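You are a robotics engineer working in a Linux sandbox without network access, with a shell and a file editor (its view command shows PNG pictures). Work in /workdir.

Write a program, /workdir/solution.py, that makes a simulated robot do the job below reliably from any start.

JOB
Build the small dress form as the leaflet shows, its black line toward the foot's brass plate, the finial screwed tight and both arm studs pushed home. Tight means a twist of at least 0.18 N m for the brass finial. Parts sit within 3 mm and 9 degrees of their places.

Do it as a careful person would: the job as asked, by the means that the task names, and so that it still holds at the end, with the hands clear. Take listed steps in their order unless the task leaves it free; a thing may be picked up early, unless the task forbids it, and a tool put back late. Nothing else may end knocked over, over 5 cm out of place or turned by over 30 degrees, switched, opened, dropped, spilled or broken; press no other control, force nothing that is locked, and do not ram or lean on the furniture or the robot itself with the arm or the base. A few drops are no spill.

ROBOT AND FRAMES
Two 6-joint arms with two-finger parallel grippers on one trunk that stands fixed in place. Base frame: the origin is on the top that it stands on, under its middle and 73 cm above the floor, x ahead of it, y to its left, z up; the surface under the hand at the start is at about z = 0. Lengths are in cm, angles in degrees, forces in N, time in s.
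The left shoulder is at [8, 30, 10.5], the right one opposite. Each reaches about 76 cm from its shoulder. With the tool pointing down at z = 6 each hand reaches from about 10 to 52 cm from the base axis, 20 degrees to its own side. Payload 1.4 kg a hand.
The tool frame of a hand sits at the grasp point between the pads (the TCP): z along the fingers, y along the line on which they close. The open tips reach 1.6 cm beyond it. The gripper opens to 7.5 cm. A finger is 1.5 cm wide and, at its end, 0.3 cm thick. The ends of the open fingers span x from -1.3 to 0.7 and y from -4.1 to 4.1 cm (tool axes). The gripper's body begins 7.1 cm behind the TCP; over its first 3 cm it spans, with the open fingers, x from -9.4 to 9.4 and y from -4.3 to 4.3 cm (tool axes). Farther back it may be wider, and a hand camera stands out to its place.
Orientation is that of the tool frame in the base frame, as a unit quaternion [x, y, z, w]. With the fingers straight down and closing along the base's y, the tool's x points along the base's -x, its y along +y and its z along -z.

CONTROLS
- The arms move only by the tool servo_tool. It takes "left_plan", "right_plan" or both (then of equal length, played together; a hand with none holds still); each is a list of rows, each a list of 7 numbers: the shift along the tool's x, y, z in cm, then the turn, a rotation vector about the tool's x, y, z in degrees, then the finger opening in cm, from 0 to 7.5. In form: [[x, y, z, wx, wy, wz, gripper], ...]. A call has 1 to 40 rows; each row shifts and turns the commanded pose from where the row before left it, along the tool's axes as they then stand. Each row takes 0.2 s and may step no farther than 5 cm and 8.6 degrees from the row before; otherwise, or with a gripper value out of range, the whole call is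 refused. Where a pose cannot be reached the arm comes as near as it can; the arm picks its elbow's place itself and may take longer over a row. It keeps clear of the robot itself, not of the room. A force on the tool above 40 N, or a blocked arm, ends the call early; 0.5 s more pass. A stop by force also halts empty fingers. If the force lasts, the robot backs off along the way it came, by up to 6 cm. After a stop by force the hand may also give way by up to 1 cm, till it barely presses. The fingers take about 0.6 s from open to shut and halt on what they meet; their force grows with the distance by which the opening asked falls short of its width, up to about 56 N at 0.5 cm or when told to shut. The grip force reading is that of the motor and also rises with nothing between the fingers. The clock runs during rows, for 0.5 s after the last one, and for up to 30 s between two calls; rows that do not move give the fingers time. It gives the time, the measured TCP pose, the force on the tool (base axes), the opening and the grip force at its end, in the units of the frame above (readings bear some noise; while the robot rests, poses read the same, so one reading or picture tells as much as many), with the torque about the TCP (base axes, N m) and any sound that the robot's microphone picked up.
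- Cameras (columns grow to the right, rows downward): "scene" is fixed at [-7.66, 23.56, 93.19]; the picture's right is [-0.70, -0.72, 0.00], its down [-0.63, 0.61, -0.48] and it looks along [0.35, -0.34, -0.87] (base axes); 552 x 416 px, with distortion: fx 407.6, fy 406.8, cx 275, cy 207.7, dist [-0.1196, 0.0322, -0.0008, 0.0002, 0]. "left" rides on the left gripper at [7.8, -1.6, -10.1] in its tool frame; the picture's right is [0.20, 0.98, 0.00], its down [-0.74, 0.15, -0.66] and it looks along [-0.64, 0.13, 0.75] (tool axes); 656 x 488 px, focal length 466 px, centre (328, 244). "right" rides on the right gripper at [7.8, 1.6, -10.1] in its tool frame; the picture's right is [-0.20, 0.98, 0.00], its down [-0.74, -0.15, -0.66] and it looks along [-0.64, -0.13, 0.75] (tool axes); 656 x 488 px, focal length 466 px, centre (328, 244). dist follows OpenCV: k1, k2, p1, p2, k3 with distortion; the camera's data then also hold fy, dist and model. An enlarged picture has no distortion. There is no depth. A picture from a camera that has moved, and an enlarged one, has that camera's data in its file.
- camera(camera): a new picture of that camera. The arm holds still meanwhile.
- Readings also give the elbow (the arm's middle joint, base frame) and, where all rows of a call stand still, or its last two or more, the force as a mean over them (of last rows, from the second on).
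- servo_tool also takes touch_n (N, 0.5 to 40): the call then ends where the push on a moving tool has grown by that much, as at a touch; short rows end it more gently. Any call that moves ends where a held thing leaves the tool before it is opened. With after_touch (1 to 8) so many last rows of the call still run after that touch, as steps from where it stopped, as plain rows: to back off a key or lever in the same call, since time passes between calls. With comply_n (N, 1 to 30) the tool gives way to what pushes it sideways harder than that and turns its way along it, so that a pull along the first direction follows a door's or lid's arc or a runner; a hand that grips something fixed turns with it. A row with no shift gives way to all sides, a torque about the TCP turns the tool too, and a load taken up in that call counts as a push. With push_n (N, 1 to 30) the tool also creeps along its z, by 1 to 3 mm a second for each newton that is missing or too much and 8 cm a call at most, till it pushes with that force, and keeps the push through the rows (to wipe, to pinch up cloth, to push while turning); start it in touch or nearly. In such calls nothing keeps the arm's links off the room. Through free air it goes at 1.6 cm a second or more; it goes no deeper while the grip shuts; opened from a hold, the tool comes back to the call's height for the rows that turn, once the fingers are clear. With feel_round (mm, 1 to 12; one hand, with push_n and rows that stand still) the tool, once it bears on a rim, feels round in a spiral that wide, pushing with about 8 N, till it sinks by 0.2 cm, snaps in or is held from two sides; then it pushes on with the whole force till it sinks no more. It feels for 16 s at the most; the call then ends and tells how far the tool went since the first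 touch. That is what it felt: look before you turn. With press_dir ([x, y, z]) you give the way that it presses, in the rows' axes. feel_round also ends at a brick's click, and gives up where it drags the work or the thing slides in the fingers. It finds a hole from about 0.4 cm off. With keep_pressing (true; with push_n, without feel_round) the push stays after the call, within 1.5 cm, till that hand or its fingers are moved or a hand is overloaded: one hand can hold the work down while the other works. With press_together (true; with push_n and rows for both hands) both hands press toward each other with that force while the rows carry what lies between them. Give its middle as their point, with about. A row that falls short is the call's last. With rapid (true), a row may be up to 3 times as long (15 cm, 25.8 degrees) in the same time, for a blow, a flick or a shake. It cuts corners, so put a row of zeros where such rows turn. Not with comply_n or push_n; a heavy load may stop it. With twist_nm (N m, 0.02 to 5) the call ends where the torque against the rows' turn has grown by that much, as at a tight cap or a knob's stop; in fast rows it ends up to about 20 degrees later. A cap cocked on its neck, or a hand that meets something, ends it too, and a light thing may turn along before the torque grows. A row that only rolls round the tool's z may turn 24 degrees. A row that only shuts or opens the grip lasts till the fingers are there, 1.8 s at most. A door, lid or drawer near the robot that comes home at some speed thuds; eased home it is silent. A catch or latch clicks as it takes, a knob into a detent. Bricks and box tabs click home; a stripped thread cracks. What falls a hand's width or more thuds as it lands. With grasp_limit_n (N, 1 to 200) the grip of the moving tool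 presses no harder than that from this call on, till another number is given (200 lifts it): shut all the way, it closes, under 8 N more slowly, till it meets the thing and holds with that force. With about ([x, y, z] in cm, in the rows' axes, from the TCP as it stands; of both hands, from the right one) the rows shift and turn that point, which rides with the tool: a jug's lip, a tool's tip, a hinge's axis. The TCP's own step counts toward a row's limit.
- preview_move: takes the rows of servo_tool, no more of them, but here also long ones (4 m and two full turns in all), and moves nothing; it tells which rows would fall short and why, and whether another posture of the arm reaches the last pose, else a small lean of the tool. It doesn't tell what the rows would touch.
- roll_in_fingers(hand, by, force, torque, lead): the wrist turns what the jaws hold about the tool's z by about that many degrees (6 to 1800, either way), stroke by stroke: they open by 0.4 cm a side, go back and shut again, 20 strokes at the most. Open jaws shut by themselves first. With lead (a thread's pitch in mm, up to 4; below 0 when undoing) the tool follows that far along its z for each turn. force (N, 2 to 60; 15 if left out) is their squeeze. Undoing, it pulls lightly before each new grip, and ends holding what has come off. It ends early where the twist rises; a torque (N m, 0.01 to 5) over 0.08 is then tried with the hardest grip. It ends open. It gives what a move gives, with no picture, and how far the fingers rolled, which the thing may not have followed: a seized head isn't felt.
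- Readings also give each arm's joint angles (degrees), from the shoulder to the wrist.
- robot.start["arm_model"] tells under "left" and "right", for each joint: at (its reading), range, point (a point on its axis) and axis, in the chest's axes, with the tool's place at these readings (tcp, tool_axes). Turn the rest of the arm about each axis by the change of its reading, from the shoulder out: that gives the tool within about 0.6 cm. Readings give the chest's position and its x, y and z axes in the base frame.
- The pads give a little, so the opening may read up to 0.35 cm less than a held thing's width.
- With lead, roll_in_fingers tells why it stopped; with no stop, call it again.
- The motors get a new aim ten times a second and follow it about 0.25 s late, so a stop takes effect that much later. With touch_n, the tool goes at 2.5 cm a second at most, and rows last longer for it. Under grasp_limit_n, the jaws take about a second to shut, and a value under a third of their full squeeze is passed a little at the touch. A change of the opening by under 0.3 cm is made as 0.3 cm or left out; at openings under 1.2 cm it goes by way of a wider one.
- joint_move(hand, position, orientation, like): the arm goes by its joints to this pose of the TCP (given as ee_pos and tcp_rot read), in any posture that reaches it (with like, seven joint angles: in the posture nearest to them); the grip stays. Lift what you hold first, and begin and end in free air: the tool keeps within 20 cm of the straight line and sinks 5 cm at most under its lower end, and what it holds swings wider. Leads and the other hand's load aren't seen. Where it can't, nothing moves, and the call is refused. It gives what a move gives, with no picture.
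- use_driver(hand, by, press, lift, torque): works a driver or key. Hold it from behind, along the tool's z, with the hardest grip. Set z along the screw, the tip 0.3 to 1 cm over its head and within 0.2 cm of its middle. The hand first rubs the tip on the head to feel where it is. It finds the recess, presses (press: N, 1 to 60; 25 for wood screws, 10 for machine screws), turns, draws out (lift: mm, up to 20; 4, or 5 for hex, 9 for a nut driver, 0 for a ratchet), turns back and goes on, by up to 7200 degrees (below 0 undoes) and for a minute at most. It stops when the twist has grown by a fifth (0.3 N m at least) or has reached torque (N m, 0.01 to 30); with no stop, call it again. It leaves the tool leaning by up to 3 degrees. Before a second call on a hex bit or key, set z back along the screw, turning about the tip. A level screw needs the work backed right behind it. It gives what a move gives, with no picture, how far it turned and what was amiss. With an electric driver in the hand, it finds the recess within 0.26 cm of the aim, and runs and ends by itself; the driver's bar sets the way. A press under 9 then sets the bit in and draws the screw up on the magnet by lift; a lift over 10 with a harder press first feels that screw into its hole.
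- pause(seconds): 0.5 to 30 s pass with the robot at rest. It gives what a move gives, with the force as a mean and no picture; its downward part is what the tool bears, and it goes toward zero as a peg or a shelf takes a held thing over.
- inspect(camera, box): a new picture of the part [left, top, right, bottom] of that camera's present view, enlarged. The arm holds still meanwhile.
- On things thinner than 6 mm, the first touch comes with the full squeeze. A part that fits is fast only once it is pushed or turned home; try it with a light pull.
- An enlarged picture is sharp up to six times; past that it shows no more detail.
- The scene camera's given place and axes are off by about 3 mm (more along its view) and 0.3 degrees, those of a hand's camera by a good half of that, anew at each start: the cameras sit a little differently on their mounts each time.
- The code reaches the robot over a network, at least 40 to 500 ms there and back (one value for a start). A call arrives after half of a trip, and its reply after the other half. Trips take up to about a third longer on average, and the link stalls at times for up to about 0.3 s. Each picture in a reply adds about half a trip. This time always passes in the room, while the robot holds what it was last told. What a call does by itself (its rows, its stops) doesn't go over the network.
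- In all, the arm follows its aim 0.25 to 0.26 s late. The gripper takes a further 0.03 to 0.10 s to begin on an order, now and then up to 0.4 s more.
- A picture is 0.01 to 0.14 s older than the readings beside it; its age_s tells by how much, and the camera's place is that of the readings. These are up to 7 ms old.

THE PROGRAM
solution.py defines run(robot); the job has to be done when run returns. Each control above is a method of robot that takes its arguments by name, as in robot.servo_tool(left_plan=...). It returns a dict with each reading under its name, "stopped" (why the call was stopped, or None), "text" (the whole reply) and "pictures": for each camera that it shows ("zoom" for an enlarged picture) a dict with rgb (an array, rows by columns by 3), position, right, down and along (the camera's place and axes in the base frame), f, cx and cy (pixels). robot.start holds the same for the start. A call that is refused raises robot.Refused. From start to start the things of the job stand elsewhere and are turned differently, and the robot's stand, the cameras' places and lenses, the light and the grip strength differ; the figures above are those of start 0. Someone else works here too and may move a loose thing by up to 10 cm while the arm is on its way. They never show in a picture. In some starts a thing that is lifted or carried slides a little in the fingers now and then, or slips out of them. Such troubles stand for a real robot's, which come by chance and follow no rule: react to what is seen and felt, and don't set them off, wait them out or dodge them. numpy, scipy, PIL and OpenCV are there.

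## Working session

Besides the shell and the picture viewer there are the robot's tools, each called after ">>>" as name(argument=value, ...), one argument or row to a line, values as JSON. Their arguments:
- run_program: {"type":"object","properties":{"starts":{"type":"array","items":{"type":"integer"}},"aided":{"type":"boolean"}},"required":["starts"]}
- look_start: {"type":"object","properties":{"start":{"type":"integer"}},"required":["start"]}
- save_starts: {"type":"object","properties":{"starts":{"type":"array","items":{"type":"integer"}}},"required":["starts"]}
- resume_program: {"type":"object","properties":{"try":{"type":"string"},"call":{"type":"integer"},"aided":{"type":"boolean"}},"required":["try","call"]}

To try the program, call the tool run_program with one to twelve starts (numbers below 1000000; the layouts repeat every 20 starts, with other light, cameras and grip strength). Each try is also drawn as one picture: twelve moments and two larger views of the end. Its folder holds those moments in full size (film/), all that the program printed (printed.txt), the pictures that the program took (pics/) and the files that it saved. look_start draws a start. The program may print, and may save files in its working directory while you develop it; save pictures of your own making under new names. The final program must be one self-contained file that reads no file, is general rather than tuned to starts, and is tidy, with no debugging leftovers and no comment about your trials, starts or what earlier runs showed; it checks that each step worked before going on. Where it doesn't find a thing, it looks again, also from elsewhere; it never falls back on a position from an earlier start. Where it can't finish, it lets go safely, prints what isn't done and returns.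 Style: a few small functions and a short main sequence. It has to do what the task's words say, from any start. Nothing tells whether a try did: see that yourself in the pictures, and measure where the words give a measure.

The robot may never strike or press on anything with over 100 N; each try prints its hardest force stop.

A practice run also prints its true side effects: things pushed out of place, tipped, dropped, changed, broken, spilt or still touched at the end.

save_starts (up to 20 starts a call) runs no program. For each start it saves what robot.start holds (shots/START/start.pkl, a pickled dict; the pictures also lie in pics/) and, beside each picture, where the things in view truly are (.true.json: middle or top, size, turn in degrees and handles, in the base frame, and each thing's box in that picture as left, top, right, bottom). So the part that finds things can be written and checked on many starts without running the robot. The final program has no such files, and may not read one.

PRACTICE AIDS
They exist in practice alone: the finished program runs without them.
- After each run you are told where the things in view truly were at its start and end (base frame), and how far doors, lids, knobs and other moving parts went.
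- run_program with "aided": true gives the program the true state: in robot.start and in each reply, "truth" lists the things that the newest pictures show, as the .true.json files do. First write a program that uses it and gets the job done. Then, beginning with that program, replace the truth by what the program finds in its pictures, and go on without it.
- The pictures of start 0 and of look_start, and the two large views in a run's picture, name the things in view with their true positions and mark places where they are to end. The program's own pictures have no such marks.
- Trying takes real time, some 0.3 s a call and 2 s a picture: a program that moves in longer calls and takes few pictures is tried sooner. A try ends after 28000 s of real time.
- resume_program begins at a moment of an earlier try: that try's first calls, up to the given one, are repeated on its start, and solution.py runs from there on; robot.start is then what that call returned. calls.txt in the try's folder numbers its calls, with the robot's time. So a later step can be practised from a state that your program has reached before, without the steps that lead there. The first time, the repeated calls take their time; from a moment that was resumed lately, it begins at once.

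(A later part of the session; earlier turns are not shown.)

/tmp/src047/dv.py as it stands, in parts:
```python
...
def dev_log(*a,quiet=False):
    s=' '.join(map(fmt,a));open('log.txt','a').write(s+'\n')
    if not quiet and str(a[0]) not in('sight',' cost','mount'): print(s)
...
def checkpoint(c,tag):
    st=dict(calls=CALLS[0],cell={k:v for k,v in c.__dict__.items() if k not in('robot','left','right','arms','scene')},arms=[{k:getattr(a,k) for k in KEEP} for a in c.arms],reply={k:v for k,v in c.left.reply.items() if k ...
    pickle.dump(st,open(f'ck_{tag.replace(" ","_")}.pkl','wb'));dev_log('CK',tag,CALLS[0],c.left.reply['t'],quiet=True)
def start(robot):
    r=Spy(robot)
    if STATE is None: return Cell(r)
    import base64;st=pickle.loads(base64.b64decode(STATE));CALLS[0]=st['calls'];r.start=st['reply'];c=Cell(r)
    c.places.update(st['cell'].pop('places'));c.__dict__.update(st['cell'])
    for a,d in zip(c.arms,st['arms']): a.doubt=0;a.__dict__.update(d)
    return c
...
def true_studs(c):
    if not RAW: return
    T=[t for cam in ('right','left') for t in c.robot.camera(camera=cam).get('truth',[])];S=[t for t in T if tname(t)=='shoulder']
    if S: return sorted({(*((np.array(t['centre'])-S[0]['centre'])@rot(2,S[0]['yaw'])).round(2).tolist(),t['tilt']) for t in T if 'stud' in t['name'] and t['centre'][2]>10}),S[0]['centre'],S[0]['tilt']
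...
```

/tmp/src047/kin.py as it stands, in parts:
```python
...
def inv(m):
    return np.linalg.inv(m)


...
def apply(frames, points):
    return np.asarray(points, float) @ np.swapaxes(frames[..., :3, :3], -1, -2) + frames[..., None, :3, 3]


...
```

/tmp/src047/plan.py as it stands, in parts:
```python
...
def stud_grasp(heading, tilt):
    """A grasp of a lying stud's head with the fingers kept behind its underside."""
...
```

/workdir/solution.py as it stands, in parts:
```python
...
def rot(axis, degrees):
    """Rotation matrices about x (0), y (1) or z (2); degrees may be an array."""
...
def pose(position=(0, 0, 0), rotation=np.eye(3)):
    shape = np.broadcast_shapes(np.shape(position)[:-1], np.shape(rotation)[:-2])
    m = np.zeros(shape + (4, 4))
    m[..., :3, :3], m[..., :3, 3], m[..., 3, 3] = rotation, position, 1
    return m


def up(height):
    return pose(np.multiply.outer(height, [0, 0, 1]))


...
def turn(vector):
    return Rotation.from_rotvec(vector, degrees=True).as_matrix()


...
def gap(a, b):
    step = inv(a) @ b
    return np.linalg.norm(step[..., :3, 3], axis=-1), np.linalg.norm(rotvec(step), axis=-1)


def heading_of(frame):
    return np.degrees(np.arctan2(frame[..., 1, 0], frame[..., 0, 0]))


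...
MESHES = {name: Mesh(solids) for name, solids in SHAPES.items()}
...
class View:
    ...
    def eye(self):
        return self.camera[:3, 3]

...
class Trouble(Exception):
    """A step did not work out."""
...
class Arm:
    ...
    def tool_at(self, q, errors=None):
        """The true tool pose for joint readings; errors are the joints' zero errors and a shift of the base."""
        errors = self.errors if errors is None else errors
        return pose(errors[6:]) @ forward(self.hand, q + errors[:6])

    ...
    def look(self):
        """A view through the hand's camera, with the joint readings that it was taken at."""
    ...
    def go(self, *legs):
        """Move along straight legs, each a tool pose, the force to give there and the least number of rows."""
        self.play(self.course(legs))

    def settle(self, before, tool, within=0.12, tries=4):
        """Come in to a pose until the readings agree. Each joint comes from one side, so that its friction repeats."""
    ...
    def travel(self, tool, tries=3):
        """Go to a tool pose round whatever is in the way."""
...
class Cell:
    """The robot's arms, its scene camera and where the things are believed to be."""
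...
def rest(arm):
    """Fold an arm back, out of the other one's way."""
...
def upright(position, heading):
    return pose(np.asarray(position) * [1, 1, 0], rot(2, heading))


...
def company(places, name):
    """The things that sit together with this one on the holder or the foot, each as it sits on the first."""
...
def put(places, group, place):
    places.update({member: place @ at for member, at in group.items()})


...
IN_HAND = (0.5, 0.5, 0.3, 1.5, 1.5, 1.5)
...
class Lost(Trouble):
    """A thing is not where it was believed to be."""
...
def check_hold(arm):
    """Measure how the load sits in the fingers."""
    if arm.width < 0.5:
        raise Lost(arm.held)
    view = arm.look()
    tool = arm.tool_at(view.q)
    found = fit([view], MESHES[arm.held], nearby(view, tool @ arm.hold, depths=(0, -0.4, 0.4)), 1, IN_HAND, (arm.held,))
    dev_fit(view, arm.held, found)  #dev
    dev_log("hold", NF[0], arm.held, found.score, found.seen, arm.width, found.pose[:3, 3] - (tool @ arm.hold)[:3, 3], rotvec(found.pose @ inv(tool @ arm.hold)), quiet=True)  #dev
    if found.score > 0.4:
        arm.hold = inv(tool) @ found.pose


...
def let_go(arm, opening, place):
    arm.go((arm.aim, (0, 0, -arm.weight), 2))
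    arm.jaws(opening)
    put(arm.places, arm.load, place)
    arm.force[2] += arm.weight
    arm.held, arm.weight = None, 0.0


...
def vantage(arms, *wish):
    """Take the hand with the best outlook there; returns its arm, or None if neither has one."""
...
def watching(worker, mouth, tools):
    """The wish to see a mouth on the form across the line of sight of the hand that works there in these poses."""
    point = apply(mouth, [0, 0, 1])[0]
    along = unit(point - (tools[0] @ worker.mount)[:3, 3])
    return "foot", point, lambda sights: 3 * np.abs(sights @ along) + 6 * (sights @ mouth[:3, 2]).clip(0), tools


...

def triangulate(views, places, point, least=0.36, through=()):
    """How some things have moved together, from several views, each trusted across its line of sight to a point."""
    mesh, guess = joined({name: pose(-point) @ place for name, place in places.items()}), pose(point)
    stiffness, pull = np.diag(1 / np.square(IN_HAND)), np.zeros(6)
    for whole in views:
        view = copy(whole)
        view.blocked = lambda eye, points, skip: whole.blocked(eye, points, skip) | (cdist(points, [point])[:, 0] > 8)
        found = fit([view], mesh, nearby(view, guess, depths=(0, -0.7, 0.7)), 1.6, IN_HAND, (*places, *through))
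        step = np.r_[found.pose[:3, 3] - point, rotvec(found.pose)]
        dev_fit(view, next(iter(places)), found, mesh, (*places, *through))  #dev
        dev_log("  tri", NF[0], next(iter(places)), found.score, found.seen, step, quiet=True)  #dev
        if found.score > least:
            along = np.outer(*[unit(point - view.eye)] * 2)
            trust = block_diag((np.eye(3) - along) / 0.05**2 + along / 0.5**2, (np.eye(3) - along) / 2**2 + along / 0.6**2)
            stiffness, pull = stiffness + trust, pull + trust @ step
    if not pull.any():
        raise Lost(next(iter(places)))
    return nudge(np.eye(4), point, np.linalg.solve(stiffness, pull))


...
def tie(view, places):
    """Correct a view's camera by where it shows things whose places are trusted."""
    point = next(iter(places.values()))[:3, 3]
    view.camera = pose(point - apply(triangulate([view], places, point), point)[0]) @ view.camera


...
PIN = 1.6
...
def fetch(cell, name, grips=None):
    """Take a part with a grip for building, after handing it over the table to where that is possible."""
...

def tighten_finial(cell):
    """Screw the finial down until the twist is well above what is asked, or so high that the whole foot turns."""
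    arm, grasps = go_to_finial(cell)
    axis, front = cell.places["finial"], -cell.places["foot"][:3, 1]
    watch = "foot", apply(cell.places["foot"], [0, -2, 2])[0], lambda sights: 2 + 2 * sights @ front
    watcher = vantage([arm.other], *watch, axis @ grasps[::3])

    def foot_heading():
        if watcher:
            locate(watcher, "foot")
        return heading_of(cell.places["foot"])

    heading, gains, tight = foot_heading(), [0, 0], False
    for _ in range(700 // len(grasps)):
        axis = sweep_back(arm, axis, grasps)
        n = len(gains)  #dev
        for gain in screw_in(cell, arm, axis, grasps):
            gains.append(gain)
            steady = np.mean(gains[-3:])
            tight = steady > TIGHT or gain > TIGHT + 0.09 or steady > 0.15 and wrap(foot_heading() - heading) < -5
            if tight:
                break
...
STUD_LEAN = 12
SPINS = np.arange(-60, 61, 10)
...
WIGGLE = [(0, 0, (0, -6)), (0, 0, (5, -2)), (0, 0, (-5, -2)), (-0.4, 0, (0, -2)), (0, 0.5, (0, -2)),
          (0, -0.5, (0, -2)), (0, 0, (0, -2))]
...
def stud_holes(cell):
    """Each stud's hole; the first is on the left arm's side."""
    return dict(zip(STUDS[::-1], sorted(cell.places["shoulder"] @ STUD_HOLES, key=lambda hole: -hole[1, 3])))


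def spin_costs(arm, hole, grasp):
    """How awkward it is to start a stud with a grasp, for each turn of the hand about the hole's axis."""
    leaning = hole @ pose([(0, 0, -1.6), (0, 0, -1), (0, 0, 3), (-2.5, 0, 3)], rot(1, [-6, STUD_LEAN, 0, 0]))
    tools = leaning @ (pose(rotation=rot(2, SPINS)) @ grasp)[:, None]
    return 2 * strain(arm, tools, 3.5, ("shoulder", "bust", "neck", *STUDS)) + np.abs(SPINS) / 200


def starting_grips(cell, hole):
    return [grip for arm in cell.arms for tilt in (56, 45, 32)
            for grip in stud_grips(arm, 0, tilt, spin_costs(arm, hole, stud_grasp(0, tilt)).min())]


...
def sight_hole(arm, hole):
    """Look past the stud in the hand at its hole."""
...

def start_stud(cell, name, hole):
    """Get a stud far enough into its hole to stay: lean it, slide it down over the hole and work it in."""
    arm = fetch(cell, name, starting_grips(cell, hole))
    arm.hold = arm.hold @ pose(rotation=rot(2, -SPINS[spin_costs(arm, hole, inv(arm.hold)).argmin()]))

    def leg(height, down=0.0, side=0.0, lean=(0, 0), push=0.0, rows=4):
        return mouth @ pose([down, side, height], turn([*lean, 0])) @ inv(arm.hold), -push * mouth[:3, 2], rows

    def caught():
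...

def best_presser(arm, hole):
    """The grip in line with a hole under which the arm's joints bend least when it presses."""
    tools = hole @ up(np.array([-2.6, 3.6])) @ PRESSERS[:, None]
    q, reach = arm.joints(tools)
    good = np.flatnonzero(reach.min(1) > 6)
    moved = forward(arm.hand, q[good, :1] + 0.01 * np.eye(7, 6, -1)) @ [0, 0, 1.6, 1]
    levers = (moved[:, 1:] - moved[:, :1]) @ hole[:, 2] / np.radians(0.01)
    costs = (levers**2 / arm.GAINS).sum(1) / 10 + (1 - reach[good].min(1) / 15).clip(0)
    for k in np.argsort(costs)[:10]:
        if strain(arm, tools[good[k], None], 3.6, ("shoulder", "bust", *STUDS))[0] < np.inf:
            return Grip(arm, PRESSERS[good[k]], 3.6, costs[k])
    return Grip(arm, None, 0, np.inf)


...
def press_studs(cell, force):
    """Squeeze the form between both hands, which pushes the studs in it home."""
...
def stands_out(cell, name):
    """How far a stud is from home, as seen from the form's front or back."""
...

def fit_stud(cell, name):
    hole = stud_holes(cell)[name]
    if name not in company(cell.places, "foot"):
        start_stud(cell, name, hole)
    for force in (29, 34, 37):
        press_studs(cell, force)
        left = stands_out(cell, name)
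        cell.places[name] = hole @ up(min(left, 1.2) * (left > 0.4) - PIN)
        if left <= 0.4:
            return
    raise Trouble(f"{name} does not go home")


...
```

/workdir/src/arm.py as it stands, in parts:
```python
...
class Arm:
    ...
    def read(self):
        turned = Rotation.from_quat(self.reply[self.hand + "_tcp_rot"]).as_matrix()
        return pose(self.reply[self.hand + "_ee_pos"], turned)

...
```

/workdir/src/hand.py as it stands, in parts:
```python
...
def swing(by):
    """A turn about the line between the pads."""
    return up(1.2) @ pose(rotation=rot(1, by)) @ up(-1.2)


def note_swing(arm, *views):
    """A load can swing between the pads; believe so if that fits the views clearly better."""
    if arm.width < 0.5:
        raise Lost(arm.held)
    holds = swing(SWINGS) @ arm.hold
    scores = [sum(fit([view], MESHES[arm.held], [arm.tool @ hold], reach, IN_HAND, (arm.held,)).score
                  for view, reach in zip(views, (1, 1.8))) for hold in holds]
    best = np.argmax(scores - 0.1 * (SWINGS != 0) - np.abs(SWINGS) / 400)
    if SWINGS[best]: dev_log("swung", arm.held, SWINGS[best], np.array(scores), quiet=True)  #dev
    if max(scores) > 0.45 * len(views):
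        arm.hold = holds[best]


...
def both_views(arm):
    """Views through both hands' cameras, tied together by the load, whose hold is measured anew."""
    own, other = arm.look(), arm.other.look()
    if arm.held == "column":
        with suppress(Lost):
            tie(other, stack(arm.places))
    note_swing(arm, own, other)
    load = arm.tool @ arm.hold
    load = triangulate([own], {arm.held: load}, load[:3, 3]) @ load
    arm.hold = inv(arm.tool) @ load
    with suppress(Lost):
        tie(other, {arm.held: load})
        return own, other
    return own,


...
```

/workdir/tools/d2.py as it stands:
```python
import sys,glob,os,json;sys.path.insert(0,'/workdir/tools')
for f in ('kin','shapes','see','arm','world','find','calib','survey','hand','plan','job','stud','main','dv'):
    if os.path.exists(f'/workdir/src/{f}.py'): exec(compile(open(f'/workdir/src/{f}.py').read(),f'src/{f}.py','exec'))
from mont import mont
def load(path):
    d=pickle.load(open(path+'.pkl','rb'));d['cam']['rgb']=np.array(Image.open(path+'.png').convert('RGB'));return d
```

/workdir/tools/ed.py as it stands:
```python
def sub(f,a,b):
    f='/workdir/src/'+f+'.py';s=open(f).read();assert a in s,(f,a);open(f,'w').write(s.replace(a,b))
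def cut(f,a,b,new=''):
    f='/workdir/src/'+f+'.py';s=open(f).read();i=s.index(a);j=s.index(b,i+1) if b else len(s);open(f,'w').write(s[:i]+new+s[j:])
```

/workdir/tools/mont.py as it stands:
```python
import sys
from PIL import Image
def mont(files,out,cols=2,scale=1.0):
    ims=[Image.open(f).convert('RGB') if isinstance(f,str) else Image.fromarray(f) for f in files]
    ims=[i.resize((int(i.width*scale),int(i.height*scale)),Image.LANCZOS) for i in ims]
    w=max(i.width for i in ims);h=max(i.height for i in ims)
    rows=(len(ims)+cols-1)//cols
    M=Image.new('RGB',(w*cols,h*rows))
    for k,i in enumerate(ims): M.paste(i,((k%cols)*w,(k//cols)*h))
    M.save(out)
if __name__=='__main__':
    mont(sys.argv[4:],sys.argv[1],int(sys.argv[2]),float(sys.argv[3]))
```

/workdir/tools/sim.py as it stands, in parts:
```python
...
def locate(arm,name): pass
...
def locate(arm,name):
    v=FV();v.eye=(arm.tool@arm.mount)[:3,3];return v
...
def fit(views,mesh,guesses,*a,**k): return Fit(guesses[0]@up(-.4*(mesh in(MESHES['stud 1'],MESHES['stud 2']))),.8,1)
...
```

```bash
cd /workdir; for f in runs/04[57]*/log.txt; do awk '/^CK 13/{f=1} f&&/^vantage/{v=$0} f&&/^locate/{print v, "|", $4,$5,$6,$7,$8,$9,$10,$11,$12,$13; exit}' $f | tr -s ' ' | cut -c9-150; done; grep -h "^lean" runs/047*/log.txt | head -20; python3 - <<'E'
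exec(open('/workdir/tools/d2.py').read())
for t in (56,45,32): print(apply(inv(stud_grasp(0,t)),[(0,0,2.2),(0,0,0)]))
E
```

```text
right foot 2.95 [ 26.29 -31.41 155.5 18.86 -47.06 46.46] | 0.69 0.80 [-0.04 0. -0.06] [0.32 0.79 2.22] 
right foot 3.50 [ 33.14 10.42 98.82 76.49 -33.67 -100.21] | 0.56 0.87 [-0.5 0.02 0.11] [ 0.13 0.49 -0.48] 
right foot 3.77 [ 4.77 -8.48 144.12 17.98 -55.92 31.44] | 0.69 0.82 [-0.36 0.28 0.13] [0.02 0.12 0.23] 
left foot 3.42 [-26.3 -46.97 152.33 37.19 35.18 -47.23] | 0.63 0.83 [-0.23 -0.35 -0.05] [-0.19 0.98 -0.09] 
right foot 2.59 [ 47.14 -37.31 160.17 1.15 -12.91 68. ] | 0.64 0.80 [0.15 0.18 0. ] [0.65 0.67 0.35] 
right foot 4.98 [ 4.81 21.49 107.55 75.89 -58.4 79.98] | 0.60 0.77 [-0.68 0.17 0.21] [-0.09 0.14 1.95] 
left foot 3.24 [-18.73 -8.53 137.66 36.64 54.03 -1.78] | 0.64 0.78 [-0.66 -0.21 -0.22] [ 0.1 0.92 -1.06] 
right foot 3.80 [ 75.47 -58.11 149.76 38.79 3.95 73.81] | 0.64 0.87 [-0.09 0.03 -0.12] [-0.08 0.82 -0.89] 
right foot 5.61 [ 38.57 27.21 86.77 47.14 -42.79 -58.04] | 0.58 0.85 [-0.14 0.05 0.47] [1.03 0.1 0. ] 
left foot 4.03 [ -9.75 18.17 115.42 74.36 53.72 -106.51] | 0.53 0.83 [-0.57 -0.17 0.04] [0.46 0.29 0.27] 
left foot 3.14 [-19.86 -27.3 148.74 29.41 43.47 -29.57] | 0.60 0.81 [-0.05 -0.33 -0.06] [-0.28 0.41 -2.1 ] 
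right foot 3.42 [ 26.85 -22.31 161.55 -13.52 -40.85 63.8 ] | 0.64 0.84 [-0.23 0.19 0.07] [0. 0.29 0.05] 
right foot 3.68 [ 49.14 -46.38 152.36 34.04 -25.89 33.89] | 0.68 0.83 [-0.29 0.31 0.04] [0.14 0.63 2.34] 
right foot 3.77 [ 8.32 17.21 120.57 71.18 -57.43 105.7 ] | 0.66 0.86 [-0.34 0.15 0.01] [-0.36 0.72 -0.9 ] 
left foot 2.62 [-44.39 -30.1 153.75 9.16 9.43 -58.47] | 0.60 0.76 [ 0.04 -0.55 -0.26] [-0.1 0.62 -0.91] 
left foot 3.70 [ 16.39 19.5 121.52 74.26 61.6 -98.02] | 0.61 0.85 [-0.51 -0.22 0.23] [-0.14 1.08 -0. ] 
left foot 3.82 [-10.41 22.72 110.9 75.5 49.68 -93.22] | 0.52 0.74 [-0.3 -0.22 0.24] [-0.06 0.56 0.88] 
right foot 4.53 [ 3.65 27.75 99.28 76.78 -59.9 98.98] | 0.58 0.83 [0.06 0.39 0.26] [-0.13 0.69 -0.91] 
lean 0.50 0.63 [ 0.35  0.08 -0.02]
lean 0.66 1.00 [ 1.08 -0.11 -0.  ]
lean 0.49 0.63 [ 0.35  0.07 -0.02]
lean 0.57 1.00 [-0.21  0.03 -0.  ]
lean 0.49 0.63 [ 0.35  0.07 -0.02]
lean 0.64 1.00 [ 0.39 -0.04 -0.  ]
lean 0.70 0.74 [ 0.03  0.31 -0.01]
lean 0.57 1.00 [0.01 0.04 0.  ]
lean 0.60 0.53 [ 0.74 -1.15 -0.03]
lean 0.61 1.00 [-0.18 -1.25 -0.  ]
lean 0.59 0.53 [ 0.74 -1.15 -0.03]
lean 0.58 1.00 [ 0.61 -1.06 -0.  ]
lean 0.54 0.61 [-0.3  -0.29 -0.02]
lean 0.61 1.00 [-0.29 -0.38 -0.  ]
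[[-0.27  0.    1.26]
 [-1.5   0.    3.09]]
[[-0.33  0.    1.19]
 [-1.89  0.    2.75]]
[[-0.51  0.    1.17]
 [-2.38  0.    2.33]]
```

```bash
cd /workdir; cat > /tmp/e2.py <<'E'
exec(open('tools/ed.py').read())
cut('hand','def note_swing(arm, *views):','    tool = arm.tool_at(view.q)\n','''def look_at_load(arm):
    """A view of the load. It can swing between the pads, which is believed if that fits the view clearly better."""
    if arm.width < 0.5:
        raise Lost(arm.held)
    view, holds = arm.look(), swing(SWINGS) @ arm.hold
    scores = np.array([fit([view], MESHES[arm.held], [load], 1, IN_HAND, (arm.held,)).score for load in arm.tool @ holds])
    best = np.argmax(scores - 0.08 * (SWINGS != 0) - np.abs(SWINGS) / 400)
    if SWINGS[best]: dev_log("swung", arm.held, SWINGS[best], scores, quiet=True)  #dev
    if scores[best] > 0.5:
        arm.hold = holds[best]
    return view


def check_hold(arm):
    """Measure how the load sits in the fingers."""
    view = look_at_load(arm)
''')
sub('hand','least=0.36, through=()):','least=0.36, through=(), reach=1.6):')
sub('hand','depths=(0, -0.7, 0.7)), 1.6, IN_HAND','depths=(0, -0.7, 0.7)), reach, IN_HAND')
sub('hand','''    view.camera = pose(point - apply(triangulate([view], places, point), point)[0]) @ view.camera
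''','''    for reach, least in ((3, 0.3), (0.8, 0.42)):
        moved = triangulate([view], places, point, least, reach=reach)
        view.camera = pose(point - apply(moved, point)[0]) @ view.camera
''')
cut('hand','''    own, other = arm.look(), arm.other.look()
''','''    load = arm.tool @ arm.hold
    load = tri''','''    own, other = look_at_load(arm), arm.other.look()
''')
# finial watcher
sub('stud','''def tighten_finial(cell):''','''def watch_foot(arms, keep_off=()):
    """Take a hand to where its camera sees the foot's brass plate."""
    foot = arms[0].places["foot"]
    return vantage(arms, "foot", apply(foot, [0, -2, 2])[0], lambda sights: 2 - 2 * sights @ foot[:3, 1], keep_off)


def follow_foot(cell, watcher):
    """Take note of how the foot has turned or slid; returns its heading."""
    before = cell.places["foot"]
    if watcher:
        locate(watcher, "foot")
    after = cell.places["foot"]
    middle = (after if gap(before, after)[0] > 1 else before)[:3, 3]
    put(cell.places, company(cell.places, "foot"), upright(middle, heading_of(after)))
    return heading_of(after)


def tighten_finial(cell):''')
cut('stud','''    axis, front = cell.places["finial"]''','''    for _ in range(700 //''','''    axis = cell.places["finial"]
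    foot_heading = partial(follow_foot, cell, watch_foot([arm.other], axis @ grasps[::3]))
    heading, gains, tight = foot_heading(), [0, 0], False
''')
cut('stud','def start_stud(cell, name, hole):','def best_presser(','''def stud_leg(arm, mouth, height, down=0.0, side=0.0, lean=(0, -2), push=0.0, rows=4):
    return mouth @ pose([down, side, height], turn([*lean, 0])) @ inv(arm.hold), -push * mouth[:3, 2], rows


def work_in(arm, mouth, hole):
    """Wiggle a stud into the hole under its tip. Returns whether it is in: then it keeps the hand from going up or down."""
    leg = partial(stud_leg, arm, mouth)
    for _ in range(4):
        arm.go(*[leg(-1.8, *way, 3) for way in WIGGLE])
        heights = []
        for down in (1, -1):
            arm.go(leg(-1.3, down, push=1.5, rows=7))
            heights.append((arm.tool @ arm.hold - mouth)[2, 3])
        arm.go(leg(-1.3, push=1.5))
        dev_log("caught", np.array(heights), true_studs(arm), quiet=True)  #dev
        if np.ptp(heights) > 0.22 or not -1.2 < np.mean(heights) < 0.45:
            return False
        if np.mean(heights) > -0.2:
            miss = (inv(line_up(arm, hole)) @ arm.tool @ arm.hold)[:2, 3]
            dev_log("miss", miss, quiet=True)  #dev
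            if np.hypot(*miss) < 0.5:
                return True
        else:
            holds = swing(np.arange(-20, 21)) @ arm.hold
            lifts = (arm.tool @ (holds - arm.hold))[:, 2, 3]
            arm.hold = holds[np.abs(lifts + np.mean(heights)).argmin()]
    return False


def start_stud(cell, name):
    """Get a stud far enough into its hole to stay: lean it, slide it down over the hole and work it in."""
    arm, leaning = fetch(cell, name, starting_grips(cell, stud_holes(cell)[name])), (0, STUD_LEAN)
    for asides in ((0, 0), (0, 0.2), (-0.2, 0), (0.4, -0.4)):
        follow_foot(cell, watch_foot([arm.other], [arm.tool]))
        hole = stud_holes(cell)[name]
        costs, leg = spin_costs(arm, hole, inv(arm.hold)), partial(stud_leg, arm, hole)
        if costs.min() == np.inf:
            raise Trouble(f"{name} is held the wrong way for its hole")
        arm.hold = arm.hold @ pose(rotation=rot(2, -SPINS[costs.argmin()]))
        rest(arm.other)
        arm.travel(leg(3, -2)[0])
        vantage([arm.other], *watching(arm, hole, [leg(3, -2)[0], leg(-1.8)[0], leg(1, lean=leaning)[0]]))
        for aside in asides:
            mouth = sight_hole(arm, hole) @ pose([0, aside, 0])
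            arm.settle(*[stud_leg(arm, mouth, height, -0.5, 0, leaning)[0] for height in (1.5, 0.6)])
            dev_log("hole", (inv(hole) @ mouth)[:3, 3], true_studs(cell), quiet=True)  #dev
            mouth = mouth @ up(-(inv(hole) @ mouth)[2, 3])
            leg = partial(stud_leg, arm, mouth)
            arm.go(leg(-1, -0.5, 0, leaning, 1, 7), leg(-1.1, 0.8, 0, leaning, 1.5, 9),
                   leg(-1.3, 0.4, 0, (3, 6), 1.5), leg(-1.5, 0.1, 0, (-3, 0), 2))
            if work_in(arm, mouth, hole):
                arm.go(*[leg(-1.8, *way, 3) for way in WIGGLE], leg(-1.3, -0.1, push=0.5))
                arm.go((arm.tool, 0, 3))
                let_go(arm, 3.5, hole @ up(-0.4))
                return arm.go((pose(3.5 * hole[:3, 2]) @ arm.aim, 0, 6))
            arm.go(leg(2, rows=6))
        arm.go(leg(5))
    raise Trouble(f"{name} does not go into its hole")


''')
cut('stud','def fit_stud(cell, name):',None,'''def fit_stud(cell, name):
    if name not in company(cell.places, "foot"):
        start_stud(cell, name)
    for force, near in ((29, 0.16), (34, 0.2), (37, 0.28)):
        follow_foot(cell, watch_foot(cell.arms))
        press_studs(cell, force)
        left = stands_out(cell, name)
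        cell.places[name] = stud_holes(cell)[name] @ up(np.clip(left, 0, 1.2) - PIN)
        if left < near:
            return
    raise Trouble(f"{name} does not go home")
''')
# several resume states in one file
sub('dv','''    import base64;st=pickle.loads(base64.b64decode(STATE));''','''    import base64;S=[pickle.loads(base64.b64decode(x)) for x in STATE.split()];S=[x for x in S if np.abs(np.r_[x['reply']['left_ee_pos'],x['reply']['right_ee_pos']]-np.r_[robot.start['left_ee_pos'],robot.start['right_ee_pos']]).max()<.5]
    if not S:
        assert robot.start['t']<1;return Cell(r)
    st=S[0];''')
E
python3 /tmp/e2.py; cat > tools/b.sh <<'E'
#!/bin/bash
# usage: b.sh xN [checkpoint.pkl ...]
cd /workdir; f=""; for m in kin shapes see arm world find calib survey hand plan job stud main; do [ -f src/$m.py ] && f="$f src/$m.py"; done
cat $f src/dv.py src/$1.py > solution.py; shift
if [ -n "$1" ]; then echo "STATE='$(for c in "$@"; do base64 -w0 $c; echo -n ' '; done)'" >> solution.py
for c in "$@"; do python3 -c "import pickle;print('$c call',pickle.load(open('$c','rb'))['calls'])"; done; fi
python3 -c "import ast;ast.parse(open('solution.py').read())"
E
cat >> tools/sim.py <<'E'
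def line_up(arm,mouth,*e): return mouth
def triangulate(*a,**k): return np.eye(4)
E
cat tools/all.py; sed -n 1,5p runs/047_start63/calls.txt; sed -n 1757,1760p runs/047_start63/calls.txt
```

```text
import sys
exec(open('/workdir/tools/sim.py').read())
for s in map(int,sys.argv[1:]): simrun(s)
1 0.1 s camera
2 0.2 s camera
3 0.3 s camera
4 1.0 s camera
5 1.1 s inspect
1757 2063.8 s preview_move
1758 2066.2 s servo_tool
1759 2066.2 s camera
1760 2066.5 s preview_move
```

```bash
cd /workdir && wc -l src/*.py && cat tools/b.sh && cat tools/all.py
```

```text
   372 src/arm.py
    95 src/calib.py
    97 src/dv.py
   111 src/e0.py
   159 src/find.py
   350 src/hand.py
   192 src/job.py
   128 src/kin.py
   255 src/main.py
   232 src/plan.py
   173 src/see.py
   158 src/shapes.py
   330 src/stud.py
   156 src/survey.py
    73 src/world.py
     0 src/x0.py
    20 src/x1.py
    24 src/x10.py
    12 src/x11.py
    13 src/x12.py
     6 src/x13.py
    12 src/x14.py
    12 src/x15.py
    12 src/x16.py
    14 src/x17.py
    14 src/x18.py
     5 src/x19.py
     9 src/x2.py
    15 src/x20.py
    23 src/x21.py
    26 src/x22.py
    37 src/x3.py
    19 src/x4.py
    14 src/x5.py
    27 src/x6.py
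    31 src/x7.py
    33 src/x8.py
    16 src/x9.py
  3275 total
#!/bin/bash
# usage: b.sh xN [checkpoint.pkl ...]
cd /workdir; f=""; for m in kin shapes see arm world find calib survey hand plan job stud main; do [ -f src/$m.py ] && f="$f src/$m.py"; done
cat $f src/dv.py src/$1.py > solution.py; shift
if [ -n "$1" ]; then echo "STATE='$(for c in "$@"; do base64 -w0 $c; echo -n ' '; done)'" >> solution.py
for c in "$@"; do python3 -c "import pickle;print('$c call',pickle.load(open('$c','rb'))['calls'])"; done; fi
python3 -c "import ast;ast.parse(open('solution.py').read())"
import sys
exec(open('/workdir/tools/sim.py').read())
for s in map(int,sys.argv[1:]): simrun(s)
```

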